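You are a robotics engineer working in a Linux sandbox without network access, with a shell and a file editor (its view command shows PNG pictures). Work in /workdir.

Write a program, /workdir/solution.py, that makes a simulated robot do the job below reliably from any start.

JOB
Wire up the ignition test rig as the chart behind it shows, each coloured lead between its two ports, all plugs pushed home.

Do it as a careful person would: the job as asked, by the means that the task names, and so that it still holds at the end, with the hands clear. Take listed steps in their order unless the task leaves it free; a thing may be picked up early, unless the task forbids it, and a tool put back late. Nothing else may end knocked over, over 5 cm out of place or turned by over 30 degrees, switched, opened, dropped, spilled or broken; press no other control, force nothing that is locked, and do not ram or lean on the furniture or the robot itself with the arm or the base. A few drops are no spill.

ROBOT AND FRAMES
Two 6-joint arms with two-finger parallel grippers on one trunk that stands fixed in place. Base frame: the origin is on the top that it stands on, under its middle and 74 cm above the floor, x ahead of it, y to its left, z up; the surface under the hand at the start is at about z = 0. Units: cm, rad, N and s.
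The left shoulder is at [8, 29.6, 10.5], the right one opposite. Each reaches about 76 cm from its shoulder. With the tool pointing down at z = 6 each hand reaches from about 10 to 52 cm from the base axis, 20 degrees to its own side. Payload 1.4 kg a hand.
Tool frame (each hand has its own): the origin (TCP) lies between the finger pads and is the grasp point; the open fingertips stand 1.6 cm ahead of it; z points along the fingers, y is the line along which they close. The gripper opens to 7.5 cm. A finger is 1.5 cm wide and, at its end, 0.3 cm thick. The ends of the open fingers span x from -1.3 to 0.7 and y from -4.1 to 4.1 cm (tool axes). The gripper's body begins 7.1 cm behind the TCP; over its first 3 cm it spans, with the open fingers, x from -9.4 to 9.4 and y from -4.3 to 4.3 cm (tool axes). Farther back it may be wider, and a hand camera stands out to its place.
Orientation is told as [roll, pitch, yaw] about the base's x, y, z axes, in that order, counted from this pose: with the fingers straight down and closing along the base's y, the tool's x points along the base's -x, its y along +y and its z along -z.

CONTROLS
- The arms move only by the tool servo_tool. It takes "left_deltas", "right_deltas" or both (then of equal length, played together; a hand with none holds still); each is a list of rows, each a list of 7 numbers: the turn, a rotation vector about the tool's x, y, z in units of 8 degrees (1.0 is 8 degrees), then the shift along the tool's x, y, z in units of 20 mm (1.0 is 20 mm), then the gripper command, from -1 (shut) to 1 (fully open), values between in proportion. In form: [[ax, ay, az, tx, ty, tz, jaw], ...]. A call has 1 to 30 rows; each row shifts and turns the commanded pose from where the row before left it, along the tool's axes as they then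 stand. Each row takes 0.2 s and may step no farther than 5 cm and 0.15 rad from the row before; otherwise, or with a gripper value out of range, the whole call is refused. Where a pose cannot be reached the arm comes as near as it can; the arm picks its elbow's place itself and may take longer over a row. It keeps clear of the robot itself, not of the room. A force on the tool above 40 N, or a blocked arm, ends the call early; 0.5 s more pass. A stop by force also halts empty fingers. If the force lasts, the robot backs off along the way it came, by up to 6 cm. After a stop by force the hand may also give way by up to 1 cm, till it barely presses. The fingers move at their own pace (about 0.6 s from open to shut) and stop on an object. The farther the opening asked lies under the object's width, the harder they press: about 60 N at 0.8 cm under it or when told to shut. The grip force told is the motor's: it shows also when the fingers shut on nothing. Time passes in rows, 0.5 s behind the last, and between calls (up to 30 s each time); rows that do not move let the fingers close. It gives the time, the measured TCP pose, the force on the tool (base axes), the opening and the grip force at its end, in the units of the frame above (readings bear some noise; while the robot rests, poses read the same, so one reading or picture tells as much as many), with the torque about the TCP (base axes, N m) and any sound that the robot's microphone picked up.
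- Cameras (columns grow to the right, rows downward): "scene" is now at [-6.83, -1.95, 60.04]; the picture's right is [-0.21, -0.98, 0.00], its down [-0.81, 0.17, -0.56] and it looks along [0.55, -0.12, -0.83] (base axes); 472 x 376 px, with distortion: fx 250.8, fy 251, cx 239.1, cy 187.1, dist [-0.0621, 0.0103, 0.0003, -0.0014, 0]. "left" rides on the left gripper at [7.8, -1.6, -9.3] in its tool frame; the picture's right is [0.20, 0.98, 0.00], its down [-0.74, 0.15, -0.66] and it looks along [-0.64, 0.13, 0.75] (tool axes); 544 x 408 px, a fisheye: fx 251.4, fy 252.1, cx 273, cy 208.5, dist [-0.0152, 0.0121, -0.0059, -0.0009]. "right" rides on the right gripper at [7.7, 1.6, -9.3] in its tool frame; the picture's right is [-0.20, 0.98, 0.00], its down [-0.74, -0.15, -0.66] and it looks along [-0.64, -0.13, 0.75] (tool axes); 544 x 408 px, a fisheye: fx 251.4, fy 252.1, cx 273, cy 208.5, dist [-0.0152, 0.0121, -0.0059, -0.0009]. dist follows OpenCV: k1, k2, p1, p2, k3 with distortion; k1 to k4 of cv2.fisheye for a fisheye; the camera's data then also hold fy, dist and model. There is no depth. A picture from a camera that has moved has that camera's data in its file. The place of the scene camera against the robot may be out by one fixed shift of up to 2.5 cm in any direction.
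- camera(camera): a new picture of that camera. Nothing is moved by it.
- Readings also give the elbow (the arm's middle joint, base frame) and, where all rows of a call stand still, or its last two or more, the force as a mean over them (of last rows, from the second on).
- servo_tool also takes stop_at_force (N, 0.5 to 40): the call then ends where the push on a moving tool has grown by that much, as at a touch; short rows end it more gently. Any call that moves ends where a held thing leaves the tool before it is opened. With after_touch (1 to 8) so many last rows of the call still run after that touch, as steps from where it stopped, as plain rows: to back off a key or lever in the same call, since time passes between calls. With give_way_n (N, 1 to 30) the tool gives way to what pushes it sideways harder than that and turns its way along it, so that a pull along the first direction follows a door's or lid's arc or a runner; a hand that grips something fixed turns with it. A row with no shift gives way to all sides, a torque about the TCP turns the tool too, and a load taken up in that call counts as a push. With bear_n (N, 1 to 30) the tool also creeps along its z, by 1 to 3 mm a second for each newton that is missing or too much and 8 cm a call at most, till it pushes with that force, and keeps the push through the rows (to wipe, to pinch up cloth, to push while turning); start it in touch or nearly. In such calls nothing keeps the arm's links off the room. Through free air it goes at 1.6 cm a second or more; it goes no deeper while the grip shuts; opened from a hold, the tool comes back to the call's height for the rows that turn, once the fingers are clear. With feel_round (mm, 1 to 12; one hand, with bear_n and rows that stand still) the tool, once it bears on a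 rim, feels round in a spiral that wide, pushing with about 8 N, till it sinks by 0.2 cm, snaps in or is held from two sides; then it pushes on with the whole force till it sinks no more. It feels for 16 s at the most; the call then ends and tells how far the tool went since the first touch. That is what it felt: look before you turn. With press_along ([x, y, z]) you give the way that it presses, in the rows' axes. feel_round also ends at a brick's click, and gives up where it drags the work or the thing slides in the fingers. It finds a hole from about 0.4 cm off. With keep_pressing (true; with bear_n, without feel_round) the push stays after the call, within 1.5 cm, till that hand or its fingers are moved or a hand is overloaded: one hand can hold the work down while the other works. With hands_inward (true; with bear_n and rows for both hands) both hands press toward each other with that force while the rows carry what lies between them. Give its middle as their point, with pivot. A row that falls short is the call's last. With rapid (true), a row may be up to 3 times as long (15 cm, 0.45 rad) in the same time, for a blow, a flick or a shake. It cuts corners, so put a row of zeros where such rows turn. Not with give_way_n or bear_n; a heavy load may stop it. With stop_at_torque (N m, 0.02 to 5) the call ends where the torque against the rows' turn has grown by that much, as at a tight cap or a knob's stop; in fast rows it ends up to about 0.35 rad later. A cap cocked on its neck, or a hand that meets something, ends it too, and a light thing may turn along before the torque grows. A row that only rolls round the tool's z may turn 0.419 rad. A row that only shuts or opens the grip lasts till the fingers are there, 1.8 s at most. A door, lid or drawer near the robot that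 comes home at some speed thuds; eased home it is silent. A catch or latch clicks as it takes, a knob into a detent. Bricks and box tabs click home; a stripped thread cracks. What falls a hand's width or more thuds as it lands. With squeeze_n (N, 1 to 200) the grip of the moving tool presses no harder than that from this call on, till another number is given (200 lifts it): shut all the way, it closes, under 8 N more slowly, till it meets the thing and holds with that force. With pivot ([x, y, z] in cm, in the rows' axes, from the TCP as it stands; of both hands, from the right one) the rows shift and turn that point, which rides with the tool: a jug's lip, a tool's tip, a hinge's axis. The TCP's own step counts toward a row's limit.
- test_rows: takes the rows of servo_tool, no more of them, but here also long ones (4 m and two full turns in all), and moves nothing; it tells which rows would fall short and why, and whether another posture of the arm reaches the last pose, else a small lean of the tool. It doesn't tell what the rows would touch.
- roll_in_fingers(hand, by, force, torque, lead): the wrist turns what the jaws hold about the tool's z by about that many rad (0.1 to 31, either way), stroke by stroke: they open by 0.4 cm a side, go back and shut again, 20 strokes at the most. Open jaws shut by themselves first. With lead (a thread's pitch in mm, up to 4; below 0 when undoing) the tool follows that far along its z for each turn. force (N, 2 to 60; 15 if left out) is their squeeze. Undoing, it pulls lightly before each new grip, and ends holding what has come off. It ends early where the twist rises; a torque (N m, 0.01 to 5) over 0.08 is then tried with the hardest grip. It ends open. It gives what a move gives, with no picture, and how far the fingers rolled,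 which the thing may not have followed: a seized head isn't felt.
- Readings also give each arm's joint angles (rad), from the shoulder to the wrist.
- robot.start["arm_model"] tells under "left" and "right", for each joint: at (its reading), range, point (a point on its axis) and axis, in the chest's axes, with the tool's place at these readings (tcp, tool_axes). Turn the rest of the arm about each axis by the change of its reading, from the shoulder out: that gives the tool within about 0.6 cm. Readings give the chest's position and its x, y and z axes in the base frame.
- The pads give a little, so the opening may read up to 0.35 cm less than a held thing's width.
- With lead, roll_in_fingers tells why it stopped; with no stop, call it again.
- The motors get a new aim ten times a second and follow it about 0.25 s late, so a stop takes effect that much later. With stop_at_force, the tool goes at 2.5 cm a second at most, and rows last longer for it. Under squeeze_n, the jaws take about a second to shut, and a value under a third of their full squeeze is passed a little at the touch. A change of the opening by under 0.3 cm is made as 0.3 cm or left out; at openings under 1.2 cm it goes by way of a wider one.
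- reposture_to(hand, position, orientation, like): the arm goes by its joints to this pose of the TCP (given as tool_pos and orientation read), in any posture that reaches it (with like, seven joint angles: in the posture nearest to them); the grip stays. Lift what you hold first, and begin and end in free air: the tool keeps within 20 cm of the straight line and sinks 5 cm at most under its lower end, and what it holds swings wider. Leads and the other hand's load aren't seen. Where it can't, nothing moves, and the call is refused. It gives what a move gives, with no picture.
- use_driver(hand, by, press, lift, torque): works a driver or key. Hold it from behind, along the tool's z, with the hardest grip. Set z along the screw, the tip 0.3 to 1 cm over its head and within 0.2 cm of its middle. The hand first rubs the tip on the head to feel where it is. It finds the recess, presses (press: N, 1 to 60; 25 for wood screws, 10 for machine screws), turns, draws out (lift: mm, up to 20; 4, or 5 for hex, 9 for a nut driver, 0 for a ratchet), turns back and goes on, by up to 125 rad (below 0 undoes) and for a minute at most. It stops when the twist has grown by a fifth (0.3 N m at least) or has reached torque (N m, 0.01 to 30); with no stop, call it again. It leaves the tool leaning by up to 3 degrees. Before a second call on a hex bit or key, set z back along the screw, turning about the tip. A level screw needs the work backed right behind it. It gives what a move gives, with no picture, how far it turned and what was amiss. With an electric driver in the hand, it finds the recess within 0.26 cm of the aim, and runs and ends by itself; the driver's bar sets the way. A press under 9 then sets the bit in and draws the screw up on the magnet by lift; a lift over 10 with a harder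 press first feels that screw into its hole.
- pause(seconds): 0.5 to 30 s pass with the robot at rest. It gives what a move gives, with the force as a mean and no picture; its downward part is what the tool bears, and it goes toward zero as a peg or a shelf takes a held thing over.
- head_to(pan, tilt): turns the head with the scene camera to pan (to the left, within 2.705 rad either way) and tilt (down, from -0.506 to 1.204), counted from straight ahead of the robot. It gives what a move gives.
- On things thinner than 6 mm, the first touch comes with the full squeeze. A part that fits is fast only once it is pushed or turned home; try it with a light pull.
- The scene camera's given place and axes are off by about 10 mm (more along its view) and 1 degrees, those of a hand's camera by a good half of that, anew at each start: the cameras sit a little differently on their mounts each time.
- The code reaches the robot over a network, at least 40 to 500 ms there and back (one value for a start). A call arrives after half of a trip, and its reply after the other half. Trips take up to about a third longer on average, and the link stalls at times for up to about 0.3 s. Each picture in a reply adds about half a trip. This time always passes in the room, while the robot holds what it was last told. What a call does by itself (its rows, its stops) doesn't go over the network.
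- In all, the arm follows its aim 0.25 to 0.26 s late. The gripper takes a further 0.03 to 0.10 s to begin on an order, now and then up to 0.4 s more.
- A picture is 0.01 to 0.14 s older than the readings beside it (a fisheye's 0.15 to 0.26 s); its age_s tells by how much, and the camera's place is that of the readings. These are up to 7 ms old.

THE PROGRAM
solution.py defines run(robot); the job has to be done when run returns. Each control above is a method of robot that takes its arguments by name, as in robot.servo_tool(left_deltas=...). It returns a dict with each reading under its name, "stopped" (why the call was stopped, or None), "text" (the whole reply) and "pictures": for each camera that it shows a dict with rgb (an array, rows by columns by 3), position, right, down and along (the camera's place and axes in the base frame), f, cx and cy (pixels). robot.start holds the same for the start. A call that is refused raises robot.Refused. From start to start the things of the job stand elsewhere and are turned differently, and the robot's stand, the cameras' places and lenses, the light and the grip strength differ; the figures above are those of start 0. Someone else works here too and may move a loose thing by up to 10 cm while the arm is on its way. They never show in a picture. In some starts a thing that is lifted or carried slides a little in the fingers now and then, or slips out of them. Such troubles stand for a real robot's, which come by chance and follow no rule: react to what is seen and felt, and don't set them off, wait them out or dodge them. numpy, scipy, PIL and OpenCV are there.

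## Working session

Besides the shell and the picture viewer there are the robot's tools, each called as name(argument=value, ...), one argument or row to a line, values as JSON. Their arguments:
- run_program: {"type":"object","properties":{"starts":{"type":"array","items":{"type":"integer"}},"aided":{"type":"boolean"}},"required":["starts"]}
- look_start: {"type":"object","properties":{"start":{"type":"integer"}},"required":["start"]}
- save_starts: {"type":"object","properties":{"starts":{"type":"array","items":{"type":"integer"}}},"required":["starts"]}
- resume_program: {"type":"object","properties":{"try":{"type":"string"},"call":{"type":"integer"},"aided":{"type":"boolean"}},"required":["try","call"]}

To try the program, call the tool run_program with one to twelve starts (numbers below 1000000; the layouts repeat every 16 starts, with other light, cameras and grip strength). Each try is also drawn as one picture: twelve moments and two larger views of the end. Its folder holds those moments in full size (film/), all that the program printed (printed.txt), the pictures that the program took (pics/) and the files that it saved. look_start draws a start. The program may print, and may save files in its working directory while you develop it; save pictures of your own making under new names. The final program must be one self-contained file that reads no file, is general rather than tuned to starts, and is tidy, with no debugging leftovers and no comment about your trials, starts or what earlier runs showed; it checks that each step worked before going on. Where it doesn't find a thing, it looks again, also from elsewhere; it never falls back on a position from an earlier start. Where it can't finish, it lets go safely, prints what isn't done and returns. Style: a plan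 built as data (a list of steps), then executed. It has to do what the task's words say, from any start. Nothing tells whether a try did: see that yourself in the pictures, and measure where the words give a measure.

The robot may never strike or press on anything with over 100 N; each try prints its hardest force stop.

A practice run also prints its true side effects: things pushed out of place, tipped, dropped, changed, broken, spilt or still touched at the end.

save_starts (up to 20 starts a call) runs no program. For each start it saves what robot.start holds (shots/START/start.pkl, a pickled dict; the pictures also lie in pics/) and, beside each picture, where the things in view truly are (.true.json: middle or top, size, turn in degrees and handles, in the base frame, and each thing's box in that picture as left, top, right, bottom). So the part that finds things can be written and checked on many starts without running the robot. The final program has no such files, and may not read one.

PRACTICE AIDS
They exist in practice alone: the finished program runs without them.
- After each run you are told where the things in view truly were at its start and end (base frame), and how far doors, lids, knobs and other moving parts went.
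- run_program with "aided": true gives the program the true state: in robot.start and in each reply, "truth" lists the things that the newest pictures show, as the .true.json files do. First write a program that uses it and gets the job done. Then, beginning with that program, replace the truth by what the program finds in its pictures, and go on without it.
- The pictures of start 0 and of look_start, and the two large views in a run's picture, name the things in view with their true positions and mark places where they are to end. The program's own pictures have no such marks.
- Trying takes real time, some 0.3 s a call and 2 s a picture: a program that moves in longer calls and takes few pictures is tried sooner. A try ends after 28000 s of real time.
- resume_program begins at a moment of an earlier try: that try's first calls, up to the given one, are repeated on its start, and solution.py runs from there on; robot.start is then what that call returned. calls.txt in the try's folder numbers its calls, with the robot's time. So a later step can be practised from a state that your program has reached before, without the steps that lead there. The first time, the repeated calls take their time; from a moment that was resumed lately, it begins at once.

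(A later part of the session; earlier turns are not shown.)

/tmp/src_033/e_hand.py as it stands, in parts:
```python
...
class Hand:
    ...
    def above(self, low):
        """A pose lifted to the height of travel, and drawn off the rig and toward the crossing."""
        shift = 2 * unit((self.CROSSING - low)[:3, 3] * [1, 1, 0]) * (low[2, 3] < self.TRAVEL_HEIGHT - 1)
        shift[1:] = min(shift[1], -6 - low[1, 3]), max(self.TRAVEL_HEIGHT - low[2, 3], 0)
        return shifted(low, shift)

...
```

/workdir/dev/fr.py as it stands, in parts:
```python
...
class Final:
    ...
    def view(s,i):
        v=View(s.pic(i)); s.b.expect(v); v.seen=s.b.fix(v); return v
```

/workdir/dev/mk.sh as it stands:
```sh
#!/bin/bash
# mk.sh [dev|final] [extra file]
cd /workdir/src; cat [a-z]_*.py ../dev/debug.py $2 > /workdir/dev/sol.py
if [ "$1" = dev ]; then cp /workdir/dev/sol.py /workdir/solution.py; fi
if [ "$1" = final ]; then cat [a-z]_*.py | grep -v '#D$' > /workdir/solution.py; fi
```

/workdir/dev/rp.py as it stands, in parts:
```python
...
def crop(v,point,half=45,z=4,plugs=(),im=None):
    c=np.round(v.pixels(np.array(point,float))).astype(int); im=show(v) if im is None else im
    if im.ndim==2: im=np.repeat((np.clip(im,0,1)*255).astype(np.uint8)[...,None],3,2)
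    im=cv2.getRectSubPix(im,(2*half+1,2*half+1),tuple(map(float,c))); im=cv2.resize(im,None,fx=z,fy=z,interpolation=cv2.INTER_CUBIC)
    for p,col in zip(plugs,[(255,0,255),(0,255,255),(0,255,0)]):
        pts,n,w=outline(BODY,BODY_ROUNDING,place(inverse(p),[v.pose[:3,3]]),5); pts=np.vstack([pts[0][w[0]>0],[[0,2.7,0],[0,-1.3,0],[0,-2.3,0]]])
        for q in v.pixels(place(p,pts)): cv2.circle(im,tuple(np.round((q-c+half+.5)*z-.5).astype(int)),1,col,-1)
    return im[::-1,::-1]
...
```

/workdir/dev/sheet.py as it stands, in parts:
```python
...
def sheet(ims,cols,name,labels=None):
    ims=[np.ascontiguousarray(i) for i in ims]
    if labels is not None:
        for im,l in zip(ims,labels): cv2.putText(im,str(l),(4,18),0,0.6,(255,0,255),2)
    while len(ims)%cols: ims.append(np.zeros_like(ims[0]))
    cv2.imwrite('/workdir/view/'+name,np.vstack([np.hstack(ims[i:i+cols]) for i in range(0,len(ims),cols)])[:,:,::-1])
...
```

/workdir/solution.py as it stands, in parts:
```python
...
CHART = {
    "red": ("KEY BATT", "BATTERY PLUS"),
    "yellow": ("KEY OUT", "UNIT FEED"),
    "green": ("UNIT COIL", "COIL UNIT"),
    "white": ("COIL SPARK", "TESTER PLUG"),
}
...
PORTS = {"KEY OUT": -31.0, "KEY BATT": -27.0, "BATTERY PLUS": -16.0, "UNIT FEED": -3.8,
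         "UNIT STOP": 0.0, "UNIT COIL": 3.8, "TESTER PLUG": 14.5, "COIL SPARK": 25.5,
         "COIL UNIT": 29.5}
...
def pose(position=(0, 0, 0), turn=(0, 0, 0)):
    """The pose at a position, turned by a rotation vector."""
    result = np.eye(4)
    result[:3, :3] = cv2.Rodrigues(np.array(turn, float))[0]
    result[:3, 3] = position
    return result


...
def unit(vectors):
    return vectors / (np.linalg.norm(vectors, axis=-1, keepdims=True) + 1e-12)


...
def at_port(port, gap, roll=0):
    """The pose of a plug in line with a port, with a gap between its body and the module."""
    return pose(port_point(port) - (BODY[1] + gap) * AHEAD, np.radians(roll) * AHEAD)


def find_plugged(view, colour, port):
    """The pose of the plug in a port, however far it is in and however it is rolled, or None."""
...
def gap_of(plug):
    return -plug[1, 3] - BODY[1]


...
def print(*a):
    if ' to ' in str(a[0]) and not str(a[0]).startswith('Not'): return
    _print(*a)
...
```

run_program(
  starts=[9,25,41,57,73,4,20,36],
  aided=true,
)

```text
start 9: the program ran to its end; ended at 966 s after 598 calls; force stops 0; side effects: none; picture: runs/034_start9/film.png
truly, at the start (base frame, cm): red lead middle [13.9, -13.1, 0.3]; red plug middle [13.1, -3.2, 0.6], turned -49.0 degrees; red plug middle [23.7, -15.2, 0.6], turned -48.0 degrees; yellow lead middle [14.8, -17.4, 0.2]; yellow plug middle [9.0, -1.3, 0.6], turned -38.0 degrees; yellow plug middle [31.8, -19.2, 0.6], turned -38.0 degrees; green lead middle [38.0, -40.4, 0.2]; green plug middle [26.1, -27.5, 0.6], turned -8.0 degrees; green plug middle [53.6, -34.2, 0.6], turned -12.0 degrees; white lead middle [42.6, -42.0, 0.4]; white plug middle [41.5, -31.4, 0.6], turned -42.0 degrees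; white plug middle [52.2, -44.7, 0.6], turned -51.0 degrees
truly, at the end (base frame, cm): red lead middle [20.8, -5.4, 2.1]; red plug middle [21.5, 3.1, 4.2], turned -45.0 degrees; red plug middle [29.3, -4.7, 4.2], turned -44.0 degrees; yellow lead middle [21.7, -10.3, 1.8]; yellow plug middle [18.7, 5.9, 4.2], turned -45.0 degrees; yellow plug middle [37.9, -13.3, 4.2], turned -45.0 degrees; green lead middle [45.5, -34.6, 1.8]; green plug middle [43.3, -18.7, 4.2], turned -45.0 degrees; green plug middle [61.4, -36.9, 4.2], turned -45.0 degrees; white lead middle [49.8, -35.1, 3.4]; white plug middle [50.8, -26.2, 4.2], turned -45.0 degrees; white plug middle [58.6, -34.0, 4.2], turned -45.0 degrees
All leads are connected.
calls 599 pics 110 clock 965.9 real 1039 troubles 1

start 25: the program ran to its end; ended at 692 s after 513 calls; force stops 0; side effects: none; picture: runs/034_start25/film.png
truly, at the start (base frame, cm): red lead middle [13.9, -13.1, 0.3]; red plug middle [13.1, -3.2, 0.6], turned -49.0 degrees; red plug middle [23.7, -15.2, 0.6], turned -48.0 degrees; yellow lead middle [14.8, -17.4, 0.2]; yellow plug middle [9.0, -1.3, 0.6], turned -38.0 degrees; yellow plug middle [31.8, -19.2, 0.6], turned -38.0 degrees; green lead middle [38.0, -40.4, 0.2]; green plug middle [26.1, -27.5, 0.6], turned -8.0 degrees; green plug middle [53.6, -34.2, 0.6], turned -12.0 degrees; white lead middle [42.6, -42.0, 0.4]; white plug middle [41.5, -31.4, 0.6], turned -42.0 degrees; white plug middle [52.2, -44.7, 0.6], turned -51.0 degrees
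truly, at the end (base frame, cm): red lead middle [20.4, -5.7, 3.3]; red plug middle [21.5, 3.1, 4.2], turned -45.0 degrees; red plug middle [29.3, -4.7, 4.2], turned -45.0 degrees; yellow lead middle [21.7, -10.3, 1.8]; yellow plug middle [18.7, 5.9, 4.2], turned -45.0 degrees; yellow plug middle [37.9, -13.3, 4.2], turned -45.0 degrees; green lead middle [45.5, -34.6, 1.8]; green plug middle [43.3, -18.7, 4.2], turned -45.0 degrees; green plug middle [61.4, -36.9, 4.2], turned -45.0 degrees; white lead middle [49.8, -35.1, 3.3]; white plug middle [50.8, -26.2, 4.2], turned -46.0 degrees; white plug middle [58.6, -34.0, 4.2], turned -44.0 degrees
All leads are connected.
calls 514 pics 104 clock 691.5 real 786 troubles 0

start 41: the program ran to its end; ended at 834 s after 555 calls; force stops 0; side effects: none; picture: runs/034_start41/film.png
truly, at the start (base frame, cm): red lead middle [13.9, -13.1, 0.3]; red plug middle [13.1, -3.2, 0.6], turned -49.0 degrees; red plug middle [23.7, -15.2, 0.6], turned -48.0 degrees; yellow lead middle [14.8, -17.4, 0.2]; yellow plug middle [9.0, -1.3, 0.6], turned -38.0 degrees; yellow plug middle [31.8, -19.2, 0.6], turned -38.0 degrees; green lead middle [38.0, -40.4, 0.2]; green plug middle [26.1, -27.5, 0.6], turned -8.0 degrees; green plug middle [53.6, -34.2, 0.6], turned -12.0 degrees; white lead middle [42.6, -42.0, 0.4]; white plug middle [41.5, -31.4, 0.6], turned -42.0 degrees; white plug middle [52.2, -44.7, 0.6], turned -51.0 degrees
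truly, at the end (base frame, cm): red lead middle [20.4, -5.7, 3.3]; red plug middle [21.5, 3.1, 4.2], turned -46.0 degrees; red plug middle [29.3, -4.7, 4.2], turned -45.0 degrees; yellow lead middle [21.7, -10.3, 1.8]; yellow plug middle [18.7, 5.9, 4.2], turned -45.0 degrees; yellow plug middle [37.9, -13.3, 4.2], turned -45.0 degrees; green lead middle [45.5, -34.6, 1.8]; green plug middle [43.3, -18.7, 4.2], turned -45.0 degrees; green plug middle [61.4, -36.8, 4.2], turned -45.0 degrees; white lead middle [49.8, -35.1, 3.4]; white plug middle [50.8, -26.2, 4.2], turned -45.0 degrees; white plug middle [58.6, -34.0, 4.2], turned -44.0 degrees
All leads are connected.
calls 556 pics 110 clock 833.6 real 909 troubles 1

start 57: the program ran to its end; ended at 732 s after 516 calls; force stops 0; side effects: none; picture: runs/034_start57/film.png
truly, at the start (base frame, cm): red lead middle [13.9, -13.1, 0.3]; red plug middle [13.1, -3.2, 0.6], turned -49.0 degrees; red plug middle [23.7, -15.2, 0.6], turned -48.0 degrees; yellow lead middle [14.8, -17.4, 0.2]; yellow plug middle [9.0, -1.3, 0.6], turned -38.0 degrees; yellow plug middle [31.8, -19.2, 0.6], turned -38.0 degrees; green lead middle [38.0, -40.4, 0.2]; green plug middle [26.1, -27.5, 0.6], turned -8.0 degrees; green plug middle [53.6, -34.2, 0.6], turned -12.0 degrees; white lead middle [42.5, -41.9, 0.4]; white plug middle [41.5, -31.4, 0.6], turned -43.0 degrees; white plug middle [52.1, -44.8, 0.6], turned -52.0 degrees
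truly, at the end (base frame, cm): red lead middle [20.4, -5.7, 3.3]; red plug middle [21.5, 3.1, 4.2], turned -46.0 degrees; red plug middle [29.3, -4.7, 4.2], turned -45.0 degrees; yellow lead middle [21.7, -10.3, 1.8]; yellow plug middle [18.7, 5.9, 4.2], turned -44.0 degrees; yellow plug middle [37.9, -13.3, 4.2], turned -45.0 degrees; green lead middle [45.5, -34.7, 1.8]; green plug middle [43.3, -18.7, 4.2], turned -45.0 degrees; green plug middle [61.4, -36.8, 4.2], turned -45.0 degrees; white lead middle [49.8, -35.1, 3.3]; white plug middle [50.8, -26.2, 4.2], turned -45.0 degrees; white plug middle [58.6, -34.0, 4.2], turned -45.0 degrees
All leads are connected.
calls 517 pics 105 clock 732.4 real 824 troubles 0

start 73: the program ran to its end; ended at 765 s after 491 calls; force stops 0; side effects: none; picture: runs/034_start73/film.png
truly, at the start (base frame, cm): red lead middle [13.9, -13.1, 0.3]; red plug middle [13.1, -3.2, 0.6], turned -49.0 degrees; red plug middle [23.7, -15.2, 0.6], turned -48.0 degrees; yellow lead middle [14.8, -17.4, 0.2]; yellow plug middle [9.0, -1.3, 0.6], turned -38.0 degrees; yellow plug middle [31.8, -19.2, 0.6], turned -38.0 degrees; green lead middle [38.0, -40.4, 0.2]; green plug middle [26.1, -27.5, 0.6], turned -8.0 degrees; green plug middle [53.6, -34.2, 0.6], turned -12.0 degrees; white lead middle [42.6, -42.0, 0.4]; white plug middle [41.5, -31.4, 0.6], turned -42.0 degrees; white plug middle [52.2, -44.7, 0.6], turned -51.0 degrees
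truly, at the end (base frame, cm): red lead middle [20.4, -5.7, 3.3]; red plug middle [21.5, 3.1, 4.2], turned -46.0 degrees; red plug middle [29.3, -4.7, 4.2], turned -45.0 degrees; yellow lead middle [21.7, -10.3, 1.8]; yellow plug middle [18.7, 5.9, 4.2], turned -45.0 degrees; yellow plug middle [37.9, -13.3, 4.2], turned -45.0 degrees; green lead middle [45.5, -34.6, 1.8]; green plug middle [43.3, -18.7, 4.2], turned -45.0 degrees; green plug middle [61.4, -36.8, 4.2], turned -45.0 degrees; white lead middle [49.8, -35.1, 3.3]; white plug middle [50.8, -26.2, 4.2], turned -45.0 degrees; white plug middle [58.6, -34.0, 4.2], turned -45.0 degrees
All leads are connected.
calls 492 pics 101 clock 764.6 real 824 troubles 0

start 4: the program ran to its end; ended at 969 s after 628 calls; force stops 0; side effects: none; picture: runs/034_start4/film.png
truly, at the start (base frame, cm): red lead middle [24.0, -20.0, 0.3]; red plug middle [23.9, -10.2, 0.6], turned -51.0 degrees; red plug middle [33.9, -22.7, 0.6], turned -51.0 degrees; yellow lead middle [16.4, -20.9, 0.3]; yellow plug middle [19.2, -4.0, 0.6], turned -67.0 degrees; yellow plug middle [30.4, -30.8, 0.6], turned -67.0 degrees; green lead middle [30.3, -42.8, 0.2]; green plug middle [27.1, -26.0, 0.6], turned -47.0 degrees; green plug middle [46.8, -47.3, 0.6], turned -47.0 degrees; white lead middle [43.6, -35.9, 0.3]; white plug middle [43.0, -26.0, 0.6], turned -50.0 degrees; white plug middle [53.3, -38.2, 0.6], turned -50.0 degrees
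truly, at the end (base frame, cm): red lead middle [20.0, -5.4, 3.3]; red plug middle [21.5, 3.1, 4.2], turned -46.0 degrees; red plug middle [29.3, -4.7, 4.2], turned -45.0 degrees; yellow lead middle [21.7, -10.2, 1.8]; yellow plug middle [18.7, 5.9, 4.2], turned -45.0 degrees; yellow plug middle [37.9, -13.3, 4.2], turned -45.0 degrees; green lead middle [45.7, -34.6, 1.8]; green plug middle [43.3, -18.7, 4.2], turned -45.0 degrees; green plug middle [61.4, -36.8, 4.2], turned -45.0 degrees; white lead middle [49.8, -35.1, 3.4]; white plug middle [50.8, -26.2, 4.2], turned -45.0 degrees; white plug middle [58.6, -34.0, 4.2], turned -44.0 degrees
All leads are connected.
calls 629 pics 123 clock 968.5 real 1143 troubles 1

start 20: the program ran to its end; ended at 665 s after 498 calls; force stops 0; side effects: none; picture: runs/034_start20/film.png
truly, at the start (base frame, cm): red lead middle [24.0, -20.0, 0.3]; red plug middle [23.9, -10.2, 0.6], turned -51.0 degrees; red plug middle [33.9, -22.7, 0.6], turned -51.0 degrees; yellow lead middle [16.4, -20.9, 0.3]; yellow plug middle [19.2, -4.0, 0.6], turned -67.0 degrees; yellow plug middle [30.4, -30.8, 0.6], turned -67.0 degrees; green lead middle [30.3, -42.8, 0.2]; green plug middle [27.1, -26.0, 0.6], turned -47.0 degrees; green plug middle [46.8, -47.3, 0.6], turned -47.0 degrees; white lead middle [43.6, -35.9, 0.3]; white plug middle [43.0, -26.0, 0.6], turned -50.0 degrees; white plug middle [53.3, -38.2, 0.6], turned -50.0 degrees
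truly, at the end (base frame, cm): red lead middle [20.0, -5.4, 3.4]; red plug middle [21.5, 3.1, 4.2], turned -45.0 degrees; red plug middle [29.3, -4.7, 4.2], turned -45.0 degrees; yellow lead middle [21.7, -10.2, 1.9]; yellow plug middle [18.7, 5.9, 4.2], turned -45.0 degrees; yellow plug middle [37.9, -13.3, 4.2], turned -45.0 degrees; green lead middle [45.5, -34.6, 1.8]; green plug middle [43.3, -18.7, 4.2], turned -45.0 degrees; green plug middle [61.4, -36.9, 4.2], turned -45.0 degrees; white lead middle [49.8, -35.1, 3.4]; white plug middle [50.8, -26.2, 4.2], turned -45.0 degrees; white plug middle [58.6, -34.0, 4.2], turned -44.0 degrees
All leads are connected.
calls 499 pics 107 clock 665.0 real 827 troubles 0

start 36: the program ran to its end; ended at 734 s after 537 calls; force stops 0; side effects: none; picture: runs/034_start36/film.png
truly, at the start (base frame, cm): red lead middle [24.0, -20.0, 0.3]; red plug middle [23.9, -10.2, 0.6], turned -51.0 degrees; red plug middle [33.9, -22.7, 0.6], turned -51.0 degrees; yellow lead middle [16.4, -20.9, 0.3]; yellow plug middle [19.2, -4.0, 0.6], turned -67.0 degrees; yellow plug middle [30.4, -30.8, 0.6], turned -67.0 degrees; green lead middle [30.3, -42.8, 0.2]; green plug middle [27.1, -26.0, 0.6], turned -47.0 degrees; green plug middle [46.8, -47.3, 0.6], turned -47.0 degrees; white lead middle [43.6, -35.9, 0.3]; white plug middle [43.0, -26.0, 0.6], turned -50.0 degrees; white plug middle [53.3, -38.2, 0.6], turned -50.0 degrees
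truly, at the end (base frame, cm): red lead middle [20.0, -5.4, 3.4]; red plug middle [21.5, 3.1, 4.2], turned -46.0 degrees; red plug middle [29.3, -4.7, 4.2], turned -45.0 degrees; yellow lead middle [21.7, -10.3, 1.8]; yellow plug middle [18.7, 5.9, 4.2], turned -45.0 degrees; yellow plug middle [37.9, -13.3, 4.2], turned -45.0 degrees; green lead middle [45.5, -34.5, 1.8]; green plug middle [43.3, -18.7, 4.2], turned -45.0 degrees; green plug middle [61.4, -36.9, 4.2], turned -45.0 degrees; white lead middle [49.8, -35.1, 3.4]; white plug middle [50.8, -26.2, 4.2], turned -45.0 degrees; white plug middle [58.6, -34.0, 4.2], turned -44.0 degrees
All leads are connected.
calls 538 pics 111 clock 734.3 real 914 troubles 1
```

```bash
cd /workdir/dev; python sm.py '034_*'; cd ..; ./dev/mk.sh final 2>/dev/null || (cd dev; ./mk.sh final); md5sum solution.py
```

```text
034_start4 SPARK-PLUG-COIL-UNIT OUT-BATT-PLUS-FEED clean: 14/0.00 14/-0.01 17/-0.02 14/-0.09 20/-0.05 14/0.05
   g:UNIT @208 pick(26 -18 -11) p lay(30.50,-7.00) @270 pick(30 -6 -1) roll-10 p p snap14 gap=-0.13 
   y:FEED @507 pick(5 -9 -49) !518:the port is out of reach lay(-3.80,-7.00) @536 pick(-3 -7 1) p snap17 gap=-0.10 
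034_start9 UNIT-SPARK-PLUG-COIL BATT-PLUS-FEED-OUT clean: 11/-0.05 14/-0.01 23/-0.06 14/-0.00 20/0.01 20/-0.06
   g:UNIT @60 pick(22 -4 32) p p snap14 gap=-0.08 
   y:OUT @460 pick(-32 -13 13 grip 40 10 20) p !476:the plug has slid in the fingers lay(-29.00,-7.00) @508 pick(-28 -6 -5 grip 40 10 0) p snap11 gap=-0.06 
034_start20 SPARK-PLUG-COIL-UNIT OUT-BATT-PLUS-FEED clean: 11/-0.06 11/-0.04 20/-0.03 14/-0.12 14/-0.01 11/-0.06 17/-0.01 17/-0.08
034_start25 UNIT-SPARK-PLUG-COIL BATT-PLUS-FEED-OUT clean: 14/-0.10 11/-0.05 14/-0.01 17/-0.06 17/-0.05 14/-0.01 20/-0.10
   y:OUT @422 pick(-32 -13 14 grip 40 10 20) p snap17 gap=-0.05 
034_start36 SPARK-PLUG-COIL-UNIT OUT-BATT-PLUS-FEED clean: 14/-0.00 17/-0.02 20/-0.03 14/-0.10 17/-0.02 17/-0.05 17/-0.03
   y:FEED @417 pick(5 -9 -51) !428:the port is out of reach lay(-3.80,-7.00) @446 pick(-3 -7 -0) p snap20 gap=-0.07 
034_start41 UNIT-SPARK-PLUG-COIL BATT-PLUS-FEED-OUT clean: 14/-0.06 14/-0.01 17/-0.00 14/-0.03 14/0.00 17/-0.13
   g:UNIT @60 pick(22 -4 32) p !73:the plug has slid in the fingers lay(29.50,-7.00) @101 pick(30 -6 6) p snap11 gap=-0.09 
   y:OUT @460 pick(-32 -13 14 grip 40 10 20) p snap17 gap=-0.12 
034_start57 UNIT-SPARK-PLUG-COIL BATT-PLUS-FEED-OUT clean: 14/-0.13 11/-0.08 17/0.01 20/0.00 14/-0.04 20/0.02 20/-0.08
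   y:OUT @426 pick(-32 -13 14 grip 40 10 20) p snap14 gap=-0.17 
034_start73 UNIT-SPARK-PLUG-COIL BATT-PLUS-FEED-OUT clean: 14/-0.14 14/-0.08 14/-0.02 20/-0.04 17/0.01 14/0.01 17/-0.04
   y:OUT @406 pick(-32 -13 15 grip 40 10 20) p snap14 gap=-0.09 
c41566a0c9d3c8bbcbfee04fa5c547e6  solution.py
```

```bash
cd /workdir/src; sed -n 102,107p e_hand.py; python - <<'E'
def sub(f,a,b):
    s=open(f).read(); assert s.count(a)==1,(f,a,s.count(a)); open(f,'w').write(s.replace(a,b))
sub('e_hand.py','''        shift = 2 * unit((self.CROSSING - low)[:3, 3] * [1, 1, 0]) * (low[2, 3] < self.TRAVEL_HEIGHT - 1)
''','''        inward = unit((self.CROSSING - low)[:3, 3] * [1, 1, 0])
        shift = 2 * inward * (low[2, 3] < self.TRAVEL_HEIGHT - 1)
''')
import glob
fs=sorted(glob.glob('[a-z]_*.py'))
for i,f in enumerate(fs):
    s=open(f).read().strip('\n'); open(f,'w').write(s+('\n\n\n' if i<len(fs)-1 else '\n'))
E
cd ../dev; ./mk.sh final; cd ..; python -c "import solution; print('ok')"; awk 'length>104 {print FNR": "length}' solution.py; python -m pyflakes solution.py 2>&1 | head; grep -n "note(\|#D\|open(\|truth" solution.py; diff /tmp/final_033.py solution.py; md5sum solution.py; cp solution.py /tmp/final_035.py; rm -rf /tmp/src_035; cp -r src /tmp/src_035
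```

```text
    def above(self, low):
        """A pose lifted to the height of travel, and drawn off the rig and toward the crossing."""
        shift = 2 * unit((self.CROSSING - low)[:3, 3] * [1, 1, 0]) * (low[2, 3] < self.TRAVEL_HEIGHT - 1)
        shift[1:] = min(shift[1], -6 - low[1, 3]), max(self.TRAVEL_HEIGHT - low[2, 3], 0)
        return shifted(low, shift)

ok
python3.13: No module named pyflakes
536:        if (sure or likeness > 0.75 and np.ptp(tails) > 0.2) and in_the_open(view, plug):
541:def in_the_open(view, plug):
578,579c578,579
< def hinders(view, outer, inner):
<     """Whether a lead lies on another, which then shows in more pieces, or else before its ports."""
---
> def lies_on(view, outer, inner):
>     """Whether a lead lies on another, which then shows in more pieces."""
584,586c584,590
<     cuts = pieces_at(within, around) - pieces_at(around, within)
<     before = around[(x > left - 1) & (x < right + 1)][:, y > -10]
<     return cuts > 0 if cuts else before.sum() > 100
---
>     return pieces_at(within, around) > pieces_at(around, within)
> 
> 
> def under_loop(plug, inner):
>     """Whether an inner lead, once connected, would hang around a plug on the bench."""
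>     left, right = sorted(PORTS[port] for port in CHART[inner])
>     return left - 1 < plug[0, 3] < right + 1 and plug[1, 3] > -11
720a725
> 
905c910,911
<         shift = 2 * unit((self.CROSSING - low)[:3, 3] * [1, 1, 0]) * (low[2, 3] < self.TRAVEL_HEIGHT - 1)
---
>         inward = unit((self.CROSSING - low)[:3, 3] * [1, 1, 0])
>         shift = 2 * inward * (low[2, 3] < self.TRAVEL_HEIGHT - 1)
1010a1017
> 
1061c1068
<         self.connected = set()
---
>         self.connected = {}  # the ports with a plug at home, and the gap last seen at each
1103,1118c1110,1112
<         """Connect a pair of leads. The inner one comes first unless the outer hinders it, as the
<         outer, once connected, hangs over the bench where the inner one's plugs lie."""
<         order = [inner, outer]
<         if self.connected.isdisjoint(CHART[inner] + CHART[outer]):
<             with suppress(Trouble):
<                 view = self.look_from(np.mean([PORTS[port] for port in CHART[outer]]), -21)
<                 if view and hinders(view, outer, inner):
<                     order.reverse()
<         for colour in order:
<             for port in CHART[inner] if colour == inner else self.shorter_way_first(outer):
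<                 self.connect(colour, port)
< 
<     def shorter_way_first(self, colour):
<         """A lead's ports in the order that drags it about least."""
<         ports = sorted(CHART[colour], key=PORTS.get)
<         if self.connected.isdisjoint(ports):
---
>         """Connect a pair of leads."""
>         order = CHART[inner] + CHART[outer]
>         if self.connected.keys().isdisjoint(order):
1120,1123c1114,1131
<                 plugs = sorted(self.search(colour, 2, ports), key=lambda plug: plug[0, 3])
<                 if apart(plugs[-1], at_port(ports[1], 0)) < apart(plugs[0], at_port(ports[0], 0)):
<                     ports.reverse()
<         return ports
---
>                 order = self.best_order(inner, outer)
>         for port in order:
>             self.connect(inner if port in CHART[inner] else outer, port)
> 
>     def best_order(self, inner, outer):
>         """The ports of two loose leads in the order that tangles them least. The outer lead comes
>         last, as it then hangs over the bench where the inner one's plugs lie. But it comes first
>         if it lies on top, and so does a plug of it that the inner lead would hang around. Of its
>         two plugs, the one with the shorter way goes before the other."""
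>         ports = sorted(CHART[outer], key=PORTS.get)
>         view = self.look_from(np.mean([PORTS[port] for port in ports]), -21)
>         on_top = view is not None and lies_on(view, outer, inner)
>         plugs = sorted(self.search(outer, 2, ports), key=lambda plug: plug[0, 3])
>         ranks = dict.fromkeys(CHART[inner], (1, 0))
>         for port, plug in zip(ports, (plugs[0], plugs[-1])):
>             early = on_top or under_loop(plug, inner)
>             ranks[port] = (0 if early else 2, apart(plug, at_port(port, 0)))
>         return sorted(ranks, key=ranks.get)
1126,1129c1134,1137
<         """See to it that a plug of a colour is home in a port: it was heard to snap in and is seen
<         close to the module, or it is seen hard against it."""
<         self.hand.snapped = port in self.connected
<         self.connected.discard(port)
---
>         """See to it that a plug of a colour is home in a port. It is if it was heard to snap in and
>         is seen close to the module, if it has not come out since, or if it is seen hard against it."""
>         self.hand.snapped = False
>         most_gap = np.clip(self.connected.pop(port, -np.inf) + 0.12, 0.02, 0.2)
1134,1135c1142,1143
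<                 if gap is not None and gap < (0.2 if self.hand.snapped else 0.02):
<                     self.connected.add(port)
---
>                 if gap is not None and gap < (0.2 if self.hand.snapped else most_gap):
>                     self.connected[port] = gap
1393c1401,1402
<                 self.lay_down(colour, port)
---
>                 with suppress(Trouble):  # a lead that is caught is not pulled at again
>                     self.lay_down(colour, port)
4edddf3e550dab14af598dce551fa81c  solution.py
```

run_program(
  starts=[3012,3013,3014,3015,3016,3017,3018,3019,3020,3021,3022,3023],
)

```text
start 3012: the program ran to its end; ended at 740 s after 538 calls; force stops 0; side effects: none; picture: runs/035_start3012/film.png
truly, at the start (base frame, cm): red lead middle [24.0, -20.0, 0.3]; red plug middle [23.9, -10.2, 0.6], turned -51.0 degrees; red plug middle [33.9, -22.7, 0.6], turned -51.0 degrees; yellow lead middle [16.4, -20.9, 0.3]; yellow plug middle [19.2, -4.0, 0.6], turned -67.0 degrees; yellow plug middle [30.4, -30.8, 0.6], turned -67.0 degrees; green lead middle [30.3, -42.8, 0.2]; green plug middle [27.1, -26.0, 0.6], turned -47.0 degrees; green plug middle [46.8, -47.3, 0.6], turned -47.0 degrees; white lead middle [43.6, -35.9, 0.3]; white plug middle [43.0, -26.0, 0.6], turned -50.0 degrees; white plug middle [53.3, -38.2, 0.6], turned -50.0 degrees
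truly, at the end (base frame, cm): red lead middle [19.9, -5.4, 3.4]; red plug middle [21.5, 3.1, 4.2], turned -46.0 degrees; red plug middle [29.2, -4.7, 4.2], turned -45.0 degrees; yellow lead middle [21.7, -10.3, 1.9]; yellow plug middle [18.7, 5.9, 4.2], turned -45.0 degrees; yellow plug middle [37.9, -13.3, 4.2], turned -45.0 degrees; green lead middle [45.5, -34.5, 1.8]; green plug middle [43.3, -18.7, 4.2], turned -45.0 degrees; green plug middle [61.4, -36.9, 4.2], turned -45.0 degrees; white lead middle [49.8, -35.1, 3.4]; white plug middle [50.8, -26.2, 4.2], turned -45.0 degrees; white plug middle [58.6, -34.0, 4.2], turned -44.0 degrees
yellow to UNIT FEED: the port is out of reach
All leads are connected.

start 3013: the program ran to its end; ended at 873 s after 633 calls; force stops 0; side effects: none; picture: runs/035_start3013/film.png
truly, at the start (base frame, cm): red lead middle [10.3, -9.5, 0.3]; red plug middle [10.2, 0.2, 0.6], turned -55.0 degrees; red plug middle [20.1, -12.1, 0.6], turned -53.0 degrees; yellow lead middle [14.8, -17.8, 0.3]; yellow plug middle [21.2, -2.2, 0.6], turned -78.0 degrees; yellow plug middle [27.3, -30.2, 0.6], turned -84.0 degrees; green lead middle [40.4, -39.1, 0.2]; green plug middle [32.4, -23.3, 0.6], turned -33.0 degrees; green plug middle [56.8, -39.0, 0.6], turned -33.0 degrees; white lead middle [40.1, -33.0, 0.3]; white plug middle [40.4, -23.0, 0.6], turned -55.0 degrees; white plug middle [49.5, -36.2, 0.6], turned -55.0 degrees
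truly, at the end (base frame, cm): red lead middle [17.0, -2.0, 2.5]; red plug middle [17.9, 6.7, 4.2], turned -46.0 degrees; red plug middle [25.7, -1.1, 4.2], turned -45.0 degrees; yellow lead middle [18.1, -2.5, 2.1]; yellow plug middle [15.1, 9.5, 4.2], turned -45.0 degrees; yellow plug middle [34.3, -9.8, 4.2], turned -45.0 degrees; green lead middle [42.7, -31.6, 1.8]; green plug middle [39.7, -15.1, 4.2], turned -45.0 degrees; green plug middle [57.9, -33.3, 4.2], turned -45.0 degrees; white lead middle [46.3, -31.6, 3.4]; white plug middle [47.3, -22.7, 4.2], turned -45.0 degrees; white plug middle [55.1, -30.5, 4.2], turned -44.0 degrees
red to KEY BATT: the plug has to be taken anew
red to BATTERY PLUS: another lead is caught on the plug
All leads are connected.

start 3014: the program ran to its end; ended at 644 s after 483 calls; force stops 0; side effects: none; picture: runs/035_start3014/film.png
truly, at the start (base frame, cm): red lead middle [20.7, -16.6, 0.3]; red plug middle [15.4, -8.1, 0.6], turned -21.0 degrees; red plug middle [30.3, -14.0, 0.6], turned -21.0 degrees; yellow lead middle [18.8, -16.5, 0.2]; yellow plug middle [12.1, -0.8, 0.6], turned -35.0 degrees; yellow plug middle [35.9, -17.4, 0.6], turned -35.0 degrees; green lead middle [41.2, -42.9, 0.2]; green plug middle [37.0, -26.3, 0.6], turned -44.0 degrees; white lead middle [44.7, -41.8, 0.3]; white plug middle [41.1, -32.5, 0.6], turned -32.0 degrees; white plug middle [54.7, -40.9, 0.6], turned -32.0 degrees
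truly, at the end (base frame, cm): red lead middle [20.4, -5.7, 3.3]; red plug middle [21.5, 3.1, 4.2], turned -45.0 degrees; red plug middle [29.3, -4.7, 4.2], turned -45.0 degrees; yellow lead middle [21.7, -10.2, 1.8]; yellow plug middle [18.7, 5.9, 4.2], turned -45.0 degrees; yellow plug middle [37.9, -13.3, 4.2], turned -45.0 degrees; green lead middle [45.4, -34.6, 1.8]; green plug middle [43.3, -18.7, 4.2], turned -45.0 degrees; green plug middle [61.4, -36.8, 4.2], turned -45.0 degrees; white lead middle [49.8, -35.1, 3.3]; white plug middle [50.8, -26.2, 4.2], turned -45.0 degrees; white plug middle [58.6, -34.0, 4.2], turned -44.0 degrees
All leads are connected.

start 3015: the program ran to its end; ended at 695 s after 488 calls; force stops 0; side effects: none; picture: runs/035_start3015/film.png
truly, at the start (base frame, cm): red lead middle [22.9, -18.7, 0.3]; red plug middle [22.4, -8.6, 0.6], turned -49.0 degrees; red plug middle [32.4, -20.9, 0.6], turned -47.0 degrees; yellow lead middle [16.0, -10.1, 0.3]; yellow plug middle [12.1, 6.6, 0.6], turned -45.0 degrees; yellow plug middle [32.8, -13.4, 0.6], turned -45.0 degrees; green lead middle [39.8, -47.5, 0.2]; green plug middle [30.7, -33.1, 0.6], turned -26.0 degrees; white lead middle [42.1, -37.5, 0.3]; white plug middle [42.1, -27.6, 0.6], turned -53.0 degrees; white plug middle [51.7, -40.4, 0.6], turned -53.0 degrees
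truly, at the end (base frame, cm): red lead middle [20.4, -5.7, 3.4]; red plug middle [21.5, 3.1, 4.2], turned -45.0 degrees; red plug middle [29.3, -4.7, 4.2], turned -45.0 degrees; yellow lead middle [21.7, -10.3, 1.8]; yellow plug middle [18.7, 5.9, 4.2], turned -45.0 degrees; yellow plug middle [37.9, -13.3, 4.2], turned -45.0 degrees; green lead middle [45.5, -34.6, 1.8]; green plug middle [43.3, -18.7, 4.2], turned -45.0 degrees; green plug middle [61.4, -36.8, 4.2], turned -45.0 degrees; white lead middle [49.8, -35.1, 3.4]; white plug middle [50.8, -26.2, 4.2], turned -45.0 degrees; white plug middle [58.6, -34.0, 4.2], turned -44.0 degrees
All leads are connected.

start 3016: the program ran to its end; ended at 725 s after 536 calls; force stops 0; side effects: none; picture: runs/035_start3016/film.png
truly, at the start (base frame, cm): red lead middle [21.3, -27.7, 0.3]; red plug middle [16.0, -19.3, 0.6], turned -21.0 degrees; red plug middle [30.9, -25.1, 0.6], turned -21.0 degrees; yellow lead middle [15.3, -10.6, 0.2]; yellow plug middle [11.4, 6.1, 0.6], turned -45.0 degrees; yellow plug middle [32.0, -14.3, 0.6], turned -45.0 degrees; green lead middle [42.8, -40.6, 0.2]; green plug middle [37.2, -24.5, 0.6], turned -39.0 degrees; green plug middle [59.8, -42.7, 0.6], turned -39.0 degrees; white lead middle [42.8, -38.5, 0.3]; white plug middle [38.3, -29.7, 0.6], turned -26.0 degrees; white plug middle [52.6, -36.8, 0.6], turned -26.0 degrees
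truly, at the end (base frame, cm): red lead middle [20.4, -5.7, 3.2]; red plug middle [21.5, 3.1, 4.2], turned -46.0 degrees; red plug middle [29.3, -4.7, 4.2], turned -45.0 degrees; yellow lead middle [21.7, -10.3, 1.8]; yellow plug middle [18.7, 5.9, 4.2], turned -45.0 degrees; yellow plug middle [37.9, -13.3, 4.2], turned -45.0 degrees; green lead middle [45.5, -34.6, 1.8]; green plug middle [43.3, -18.7, 4.2], turned -45.0 degrees; green plug middle [61.4, -36.9, 4.2], turned -45.0 degrees; white lead middle [49.8, -35.1, 3.3]; white plug middle [50.8, -26.2, 4.2], turned -45.0 degrees; white plug middle [58.6, -34.0, 4.2], turned -44.0 degrees
red to BATTERY PLUS: the port is out of reach
All leads are connected.

start 3017: the program ran to its end; ended at 805 s after 512 calls; force stops 0; side effects: none; picture: runs/035_start3017/film.png
truly, at the start (base frame, cm): red lead middle [13.9, -13.1, 0.3]; red plug middle [13.1, -3.2, 0.6], turned -49.0 degrees; red plug middle [23.7, -15.2, 0.6], turned -48.0 degrees; yellow lead middle [14.8, -17.4, 0.2]; yellow plug middle [9.0, -1.3, 0.6], turned -38.0 degrees; yellow plug middle [31.8, -19.2, 0.6], turned -38.0 degrees; green lead middle [38.0, -40.4, 0.2]; green plug middle [26.1, -27.5, 0.6], turned -8.0 degrees; green plug middle [53.6, -34.2, 0.6], turned -12.0 degrees; white lead middle [42.6, -42.0, 0.4]; white plug middle [41.5, -31.4, 0.6], turned -42.0 degrees; white plug middle [52.2, -44.7, 0.6], turned -51.0 degrees
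truly, at the end (base frame, cm): red lead middle [20.4, -5.7, 3.3]; red plug middle [21.5, 3.1, 4.2], turned -46.0 degrees; red plug middle [29.3, -4.7, 4.2], turned -45.0 degrees; yellow lead middle [21.7, -10.2, 1.8]; yellow plug middle [18.7, 5.9, 4.2], turned -45.0 degrees; yellow plug middle [37.9, -13.3, 4.2], turned -45.0 degrees; green lead middle [45.4, -34.6, 1.8]; green plug middle [43.3, -18.7, 4.2], turned -46.0 degrees; green plug middle [61.4, -36.8, 4.2], turned -45.0 degrees; white lead middle [49.8, -35.1, 3.3]; white plug middle [50.8, -26.2, 4.2], turned -45.0 degrees; white plug middle [58.6, -34.0, 4.2], turned -44.0 degrees
All leads are connected.

start 3018: the program ran to its end; ended at 655 s after 486 calls; force stops 0; side effects: none; picture: runs/035_start3018/film.png
truly, at the start (base frame, cm): red lead middle [18.2, -23.0, 0.4]; red plug middle [20.0, -13.1, 0.7], turned -63.0 degrees; red plug middle [27.2, -27.6, 0.6], turned -65.0 degrees; yellow lead middle [17.7, -14.1, 0.2]; yellow plug middle [16.1, 2.9, 0.6], turned -53.0 degrees; yellow plug middle [33.7, -20.1, 0.6], turned -52.0 degrees; green lead middle [43.3, -38.9, 0.2]; green plug middle [38.2, -22.6, 0.6], turned -40.0 degrees; green plug middle [60.3, -41.4, 0.6], turned -40.0 degrees; white lead middle [42.2, -36.3, 0.3]; white plug middle [39.6, -26.7, 0.6], turned -38.0 degrees; white plug middle [52.1, -36.6, 0.6], turned -38.0 degrees
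truly, at the end (base frame, cm): red lead middle [20.4, -5.7, 3.3]; red plug middle [21.5, 3.1, 4.2], turned -45.0 degrees; red plug middle [29.3, -4.7, 4.2], turned -45.0 degrees; yellow lead middle [21.7, -10.2, 1.9]; yellow plug middle [18.7, 5.9, 4.2], turned -45.0 degrees; yellow plug middle [37.9, -13.3, 4.2], turned -45.0 degrees; green lead middle [45.5, -34.6, 1.8]; green plug middle [43.3, -18.7, 4.2], turned -45.0 degrees; green plug middle [61.4, -36.9, 4.2], turned -45.0 degrees; white lead middle [49.8, -35.1, 3.4]; white plug middle [50.8, -26.2, 4.2], turned -45.0 degrees; white plug middle [58.6, -34.0, 4.2], turned -44.0 degrees
All leads are connected.

start 3019: the program ran to its end; ended at 739 s after 483 calls; force stops 0; side effects: none; picture: runs/035_start3019/film.png
truly, at the start (base frame, cm): red lead middle [21.1, -14.5, 0.3]; red plug middle [17.5, -5.2, 0.6], turned -32.0 degrees; red plug middle [31.1, -13.7, 0.6], turned -32.0 degrees; yellow lead middle [17.9, -15.1, 0.2]; yellow plug middle [13.4, 1.4, 0.6], turned -43.0 degrees; yellow plug middle [34.6, -18.4, 0.6], turned -43.0 degrees; green lead middle [45.1, -45.5, 0.2]; green plug middle [38.3, -29.8, 0.6], turned -35.0 degrees; white lead middle [47.7, -40.2, 0.3]; white plug middle [44.3, -30.9, 0.6], turned -34.0 degrees; white plug middle [57.6, -39.7, 0.6], turned -34.0 degrees
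truly, at the end (base frame, cm): red lead middle [20.4, -5.7, 3.3]; red plug middle [21.5, 3.1, 4.2], turned -45.0 degrees; red plug middle [29.3, -4.7, 4.2], turned -45.0 degrees; yellow lead middle [21.7, -10.3, 1.8]; yellow plug middle [18.7, 5.9, 4.2], turned -45.0 degrees; yellow plug middle [37.9, -13.3, 4.2], turned -45.0 degrees; green lead middle [45.5, -34.6, 1.8]; green plug middle [43.3, -18.7, 4.2], turned -45.0 degrees; green plug middle [61.4, -36.9, 4.2], turned -45.0 degrees; white lead middle [49.8, -35.1, 3.4]; white plug middle [50.8, -26.2, 4.2], turned -46.0 degrees; white plug middle [58.6, -34.0, 4.2], turned -44.0 degrees
All leads are connected.

start 3020: the program ran to its end; ended at 682 s after 470 calls; force stops 0; side effects: none; picture: runs/035_start3020/film.png
truly, at the start (base frame, cm): red lead middle [18.2, -20.5, 0.4]; red plug middle [23.1, -11.8, 0.6], turned -83.0 degrees; red plug middle [25.1, -27.4, 0.6], turned -80.0 degrees; yellow lead middle [18.9, -18.4, 0.2]; yellow plug middle [12.1, -2.3, 0.6], turned -31.0 degrees; yellow plug middle [35.9, -18.7, 0.6], turned -35.0 degrees; green lead middle [37.3, -41.6, 0.2]; green plug middle [35.3, -24.6, 0.6], turned -51.0 degrees; green plug middle [53.5, -47.2, 0.6], turned -51.0 degrees; white lead middle [41.8, -39.9, 0.3]; white plug middle [38.0, -30.7, 0.6], turned -31.0 degrees; white plug middle [51.7, -38.9, 0.6], turned -31.0 degrees
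truly, at the end (base frame, cm): red lead middle [20.4, -5.7, 3.3]; red plug middle [21.5, 3.1, 4.2], turned -46.0 degrees; red plug middle [29.3, -4.7, 4.2], turned -45.0 degrees; yellow lead middle [21.7, -10.3, 1.8]; yellow plug middle [18.7, 5.9, 4.2], turned -45.0 degrees; yellow plug middle [37.9, -13.3, 4.2], turned -45.0 degrees; green lead middle [45.5, -34.6, 1.8]; green plug middle [43.3, -18.7, 4.2], turned -45.0 degrees; green plug middle [61.4, -36.8, 4.2], turned -45.0 degrees; white lead middle [49.8, -35.1, 3.3]; white plug middle [50.8, -26.2, 4.2], turned -45.0 degrees; white plug middle [58.6, -34.0, 4.2], turned -44.0 degrees
All leads are connected.

start 3021: the program ran to its end; ended at 830 s after 500 calls; force stops 0; side effects: none; picture: runs/035_start3021/film.png
truly, at the start (base frame, cm): red lead middle [19.2, -21.5, 0.3]; red plug middle [17.7, -11.6, 0.6], turned -45.0 degrees; red plug middle [29.4, -23.4, 0.6], turned -51.0 degrees; yellow lead middle [18.7, -13.3, 0.2]; yellow plug middle [14.4, 3.3, 0.6], turned -43.0 degrees; yellow plug middle [35.5, -16.6, 0.6], turned -44.0 degrees; green lead middle [45.2, -41.8, 0.2]; green plug middle [42.4, -25.0, 0.6], turned -49.0 degrees; white lead middle [39.0, -32.4, 0.4]; white plug middle [38.2, -22.6, 0.6], turned -50.0 degrees; white plug middle [48.8, -34.5, 0.6], turned -49.0 degrees
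truly, at the end (base frame, cm): red lead middle [20.4, -5.7, 3.4]; red plug middle [21.5, 3.1, 4.2], turned -46.0 degrees; red plug middle [29.3, -4.7, 4.2], turned -45.0 degrees; yellow lead middle [21.7, -10.3, 1.8]; yellow plug middle [18.7, 5.9, 4.2], turned -45.0 degrees; yellow plug middle [37.9, -13.3, 4.2], turned -45.0 degrees; green lead middle [45.5, -34.6, 1.8]; green plug middle [43.3, -18.7, 4.2], turned -45.0 degrees; green plug middle [61.4, -36.8, 4.2], turned -45.0 degrees; white lead middle [49.8, -35.1, 3.4]; white plug middle [50.8, -26.2, 4.2], turned -46.0 degrees; white plug middle [58.6, -34.0, 4.2], turned -44.0 degrees
All leads are connected.

start 3022: the program ran to its end; ended at 667 s after 466 calls; force stops 0; side effects: none; picture: runs/035_start3022/film.png
truly, at the start (base frame, cm): red lead middle [17.0, -20.0, 0.4]; red plug middle [21.3, -11.0, 0.6], turned -79.0 degrees; red plug middle [24.4, -26.7, 0.6], turned -79.0 degrees; yellow lead middle [18.4, -15.5, 0.2]; yellow plug middle [12.4, 0.6, 0.6], turned -38.0 degrees; yellow plug middle [35.4, -17.2, 0.6], turned -38.0 degrees; green lead middle [40.1, -42.9, 0.2]; green plug middle [37.2, -26.0, 0.6], turned -48.0 degrees; green plug middle [56.6, -47.6, 0.6], turned -48.0 degrees; white lead middle [50.7, -39.5, 0.3]; white plug middle [49.1, -29.6, 0.6], turned -45.0 degrees; white plug middle [60.5, -40.8, 0.6], turned -45.0 degrees
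truly, at the end (base frame, cm): red lead middle [20.4, -5.8, 3.4]; red plug middle [21.5, 3.1, 4.2], turned -45.0 degrees; red plug middle [29.2, -4.8, 4.3], turned -45.0 degrees; yellow lead middle [21.7, -10.3, 1.8]; yellow plug middle [18.7, 5.9, 4.2], turned -45.0 degrees; yellow plug middle [37.9, -13.3, 4.2], turned -45.0 degrees; green lead middle [45.5, -34.6, 1.9]; green plug middle [43.3, -18.7, 4.2], turned -45.0 degrees; green plug middle [61.4, -36.8, 4.2], turned -45.0 degrees; white lead middle [49.8, -35.1, 3.3]; white plug middle [50.8, -26.2, 4.2], turned -45.0 degrees; white plug middle [58.6, -34.0, 4.2], turned -44.0 degrees
All leads are connected.

start 3023: the program ran to its end; ended at 661 s after 458 calls; force stops 0; side effects: none; picture: runs/035_start3023/film.png
truly, at the start (base frame, cm): red lead middle [16.9, -14.3, 0.3]; red plug middle [13.0, -5.0, 0.6], turned -31.0 degrees; red plug middle [26.8, -13.3, 0.6], turned -30.0 degrees; yellow lead middle [15.2, -13.7, 0.2]; yellow plug middle [11.1, 3.0, 0.6], turned -43.0 degrees; yellow plug middle [32.1, -17.0, 0.6], turned -44.0 degrees; green lead middle [41.5, -44.4, 0.2]; green plug middle [37.7, -27.8, 0.6], turned -45.0 degrees; green plug middle [58.1, -48.3, 0.6], turned -45.0 degrees; white lead middle [42.3, -40.5, 0.3]; white plug middle [41.0, -30.6, 0.6], turned -46.0 degrees; white plug middle [52.1, -42.1, 0.6], turned -46.0 degrees
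truly, at the end (base frame, cm): red lead middle [20.4, -5.7, 3.3]; red plug middle [21.5, 3.1, 4.2], turned -45.0 degrees; red plug middle [29.3, -4.7, 4.2], turned -45.0 degrees; yellow lead middle [21.7, -10.3, 1.8]; yellow plug middle [18.7, 5.9, 4.2], turned -45.0 degrees; yellow plug middle [37.9, -13.3, 4.2], turned -45.0 degrees; green lead middle [45.5, -34.6, 1.8]; green plug middle [43.3, -18.7, 4.2], turned -45.0 degrees; green plug middle [61.4, -36.8, 4.2], turned -45.0 degrees; white lead middle [49.8, -35.1, 3.3]; white plug middle [50.8, -26.2, 4.2], turned -45.0 degrees; white plug middle [58.6, -34.0, 4.2], turned -44.0 degrees
All leads are connected.
```

```bash
cd /workdir/dev; ./mk.sh; cat > y28.py <<'E'
from fr import *
from multiprocessing import Pool
col={p:c for c,ps in CHART.items() for p in ps}
def one(run):
    F=Final(run); g={}; crops={}
    for i in F.ids[-8:]:
        v=F.view(i); p=min(col,key=lambda p:abs(v.pose[0,3]+2-PORTS[p]))
        q=find_plugged(v,col[p],p); g[p]=None if q is None else round(gap_of(q),2)
        crops[p]=crop(v,at_port(p,0)[:3,3],32,5)
    return run,g,crops
with Pool(2) as P: R=P.map(one,[f'035_start{n}' for n in range(3012,3024)],1)
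for run,g,_ in R: print(run,' '.join(f"{p.split()[1]}={g.get(p)}" for p in col))
sheet([c['BATTERY PLUS'] for r,g,c in R[-4:]],4,'s.png',[r[-4:] for r,g,c in R[-4:]])
E
python y28.py; cp /workdir/view/s.png /workdir/view/s2.png; md5sum ../solution.py
```

```text
035_start3012 BATT=-0.1 PLUS=0.07 OUT=-0.05 FEED=-0.07 COIL=-0.04 UNIT=None SPARK=-0.01 PLUG=-0.14
035_start3013 BATT=-0.09 PLUS=0.01 OUT=-0.21 FEED=-0.04 COIL=-0.04 UNIT=None SPARK=-0.04 PLUG=-0.04
035_start3014 BATT=-0.07 PLUS=-0.01 OUT=-0.06 FEED=-0.06 COIL=-0.04 UNIT=None SPARK=-0.06 PLUG=-0.04
035_start3015 BATT=-0.07 PLUS=0.01 OUT=-0.03 FEED=-0.05 COIL=-0.02 UNIT=None SPARK=-0.02 PLUG=-0.02
035_start3016 BATT=-0.05 PLUS=0.02 OUT=-0.04 FEED=-0.08 COIL=-0.03 UNIT=None SPARK=0.1 PLUG=0.01
035_start3017 BATT=-0.06 PLUS=-0.02 OUT=-0.09 FEED=-0.08 COIL=-0.05 UNIT=None SPARK=-0.03 PLUG=-0.1
035_start3018 BATT=-0.06 PLUS=0.01 OUT=-0.03 FEED=-0.11 COIL=-0.05 UNIT=None SPARK=0.01 PLUG=-0.06
035_start3019 BATT=0.01 PLUS=0.02 OUT=0.04 FEED=-0.05 COIL=-0.02 UNIT=None SPARK=-0.01 PLUG=-0.05
035_start3020 BATT=-0.06 PLUS=0.02 OUT=-0.03 FEED=-0.06 COIL=-0.01 UNIT=None SPARK=None PLUG=-0.03
035_start3021 BATT=-0.07 PLUS=-0.03 OUT=-0.02 FEED=-0.06 COIL=-0.03 UNIT=None SPARK=-0.03 PLUG=-0.05
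035_start3022 BATT=-0.01 PLUS=0.13 OUT=-0.02 FEED=-0.04 COIL=-0.0 UNIT=None SPARK=0.01 PLUG=-0.01
035_start3023 BATT=-0.1 PLUS=-0.02 OUT=-0.16 FEED=-0.06 COIL=-0.03 UNIT=None SPARK=None PLUG=-0.05
4edddf3e550dab14af598dce551fa81c  ../solution.py
```

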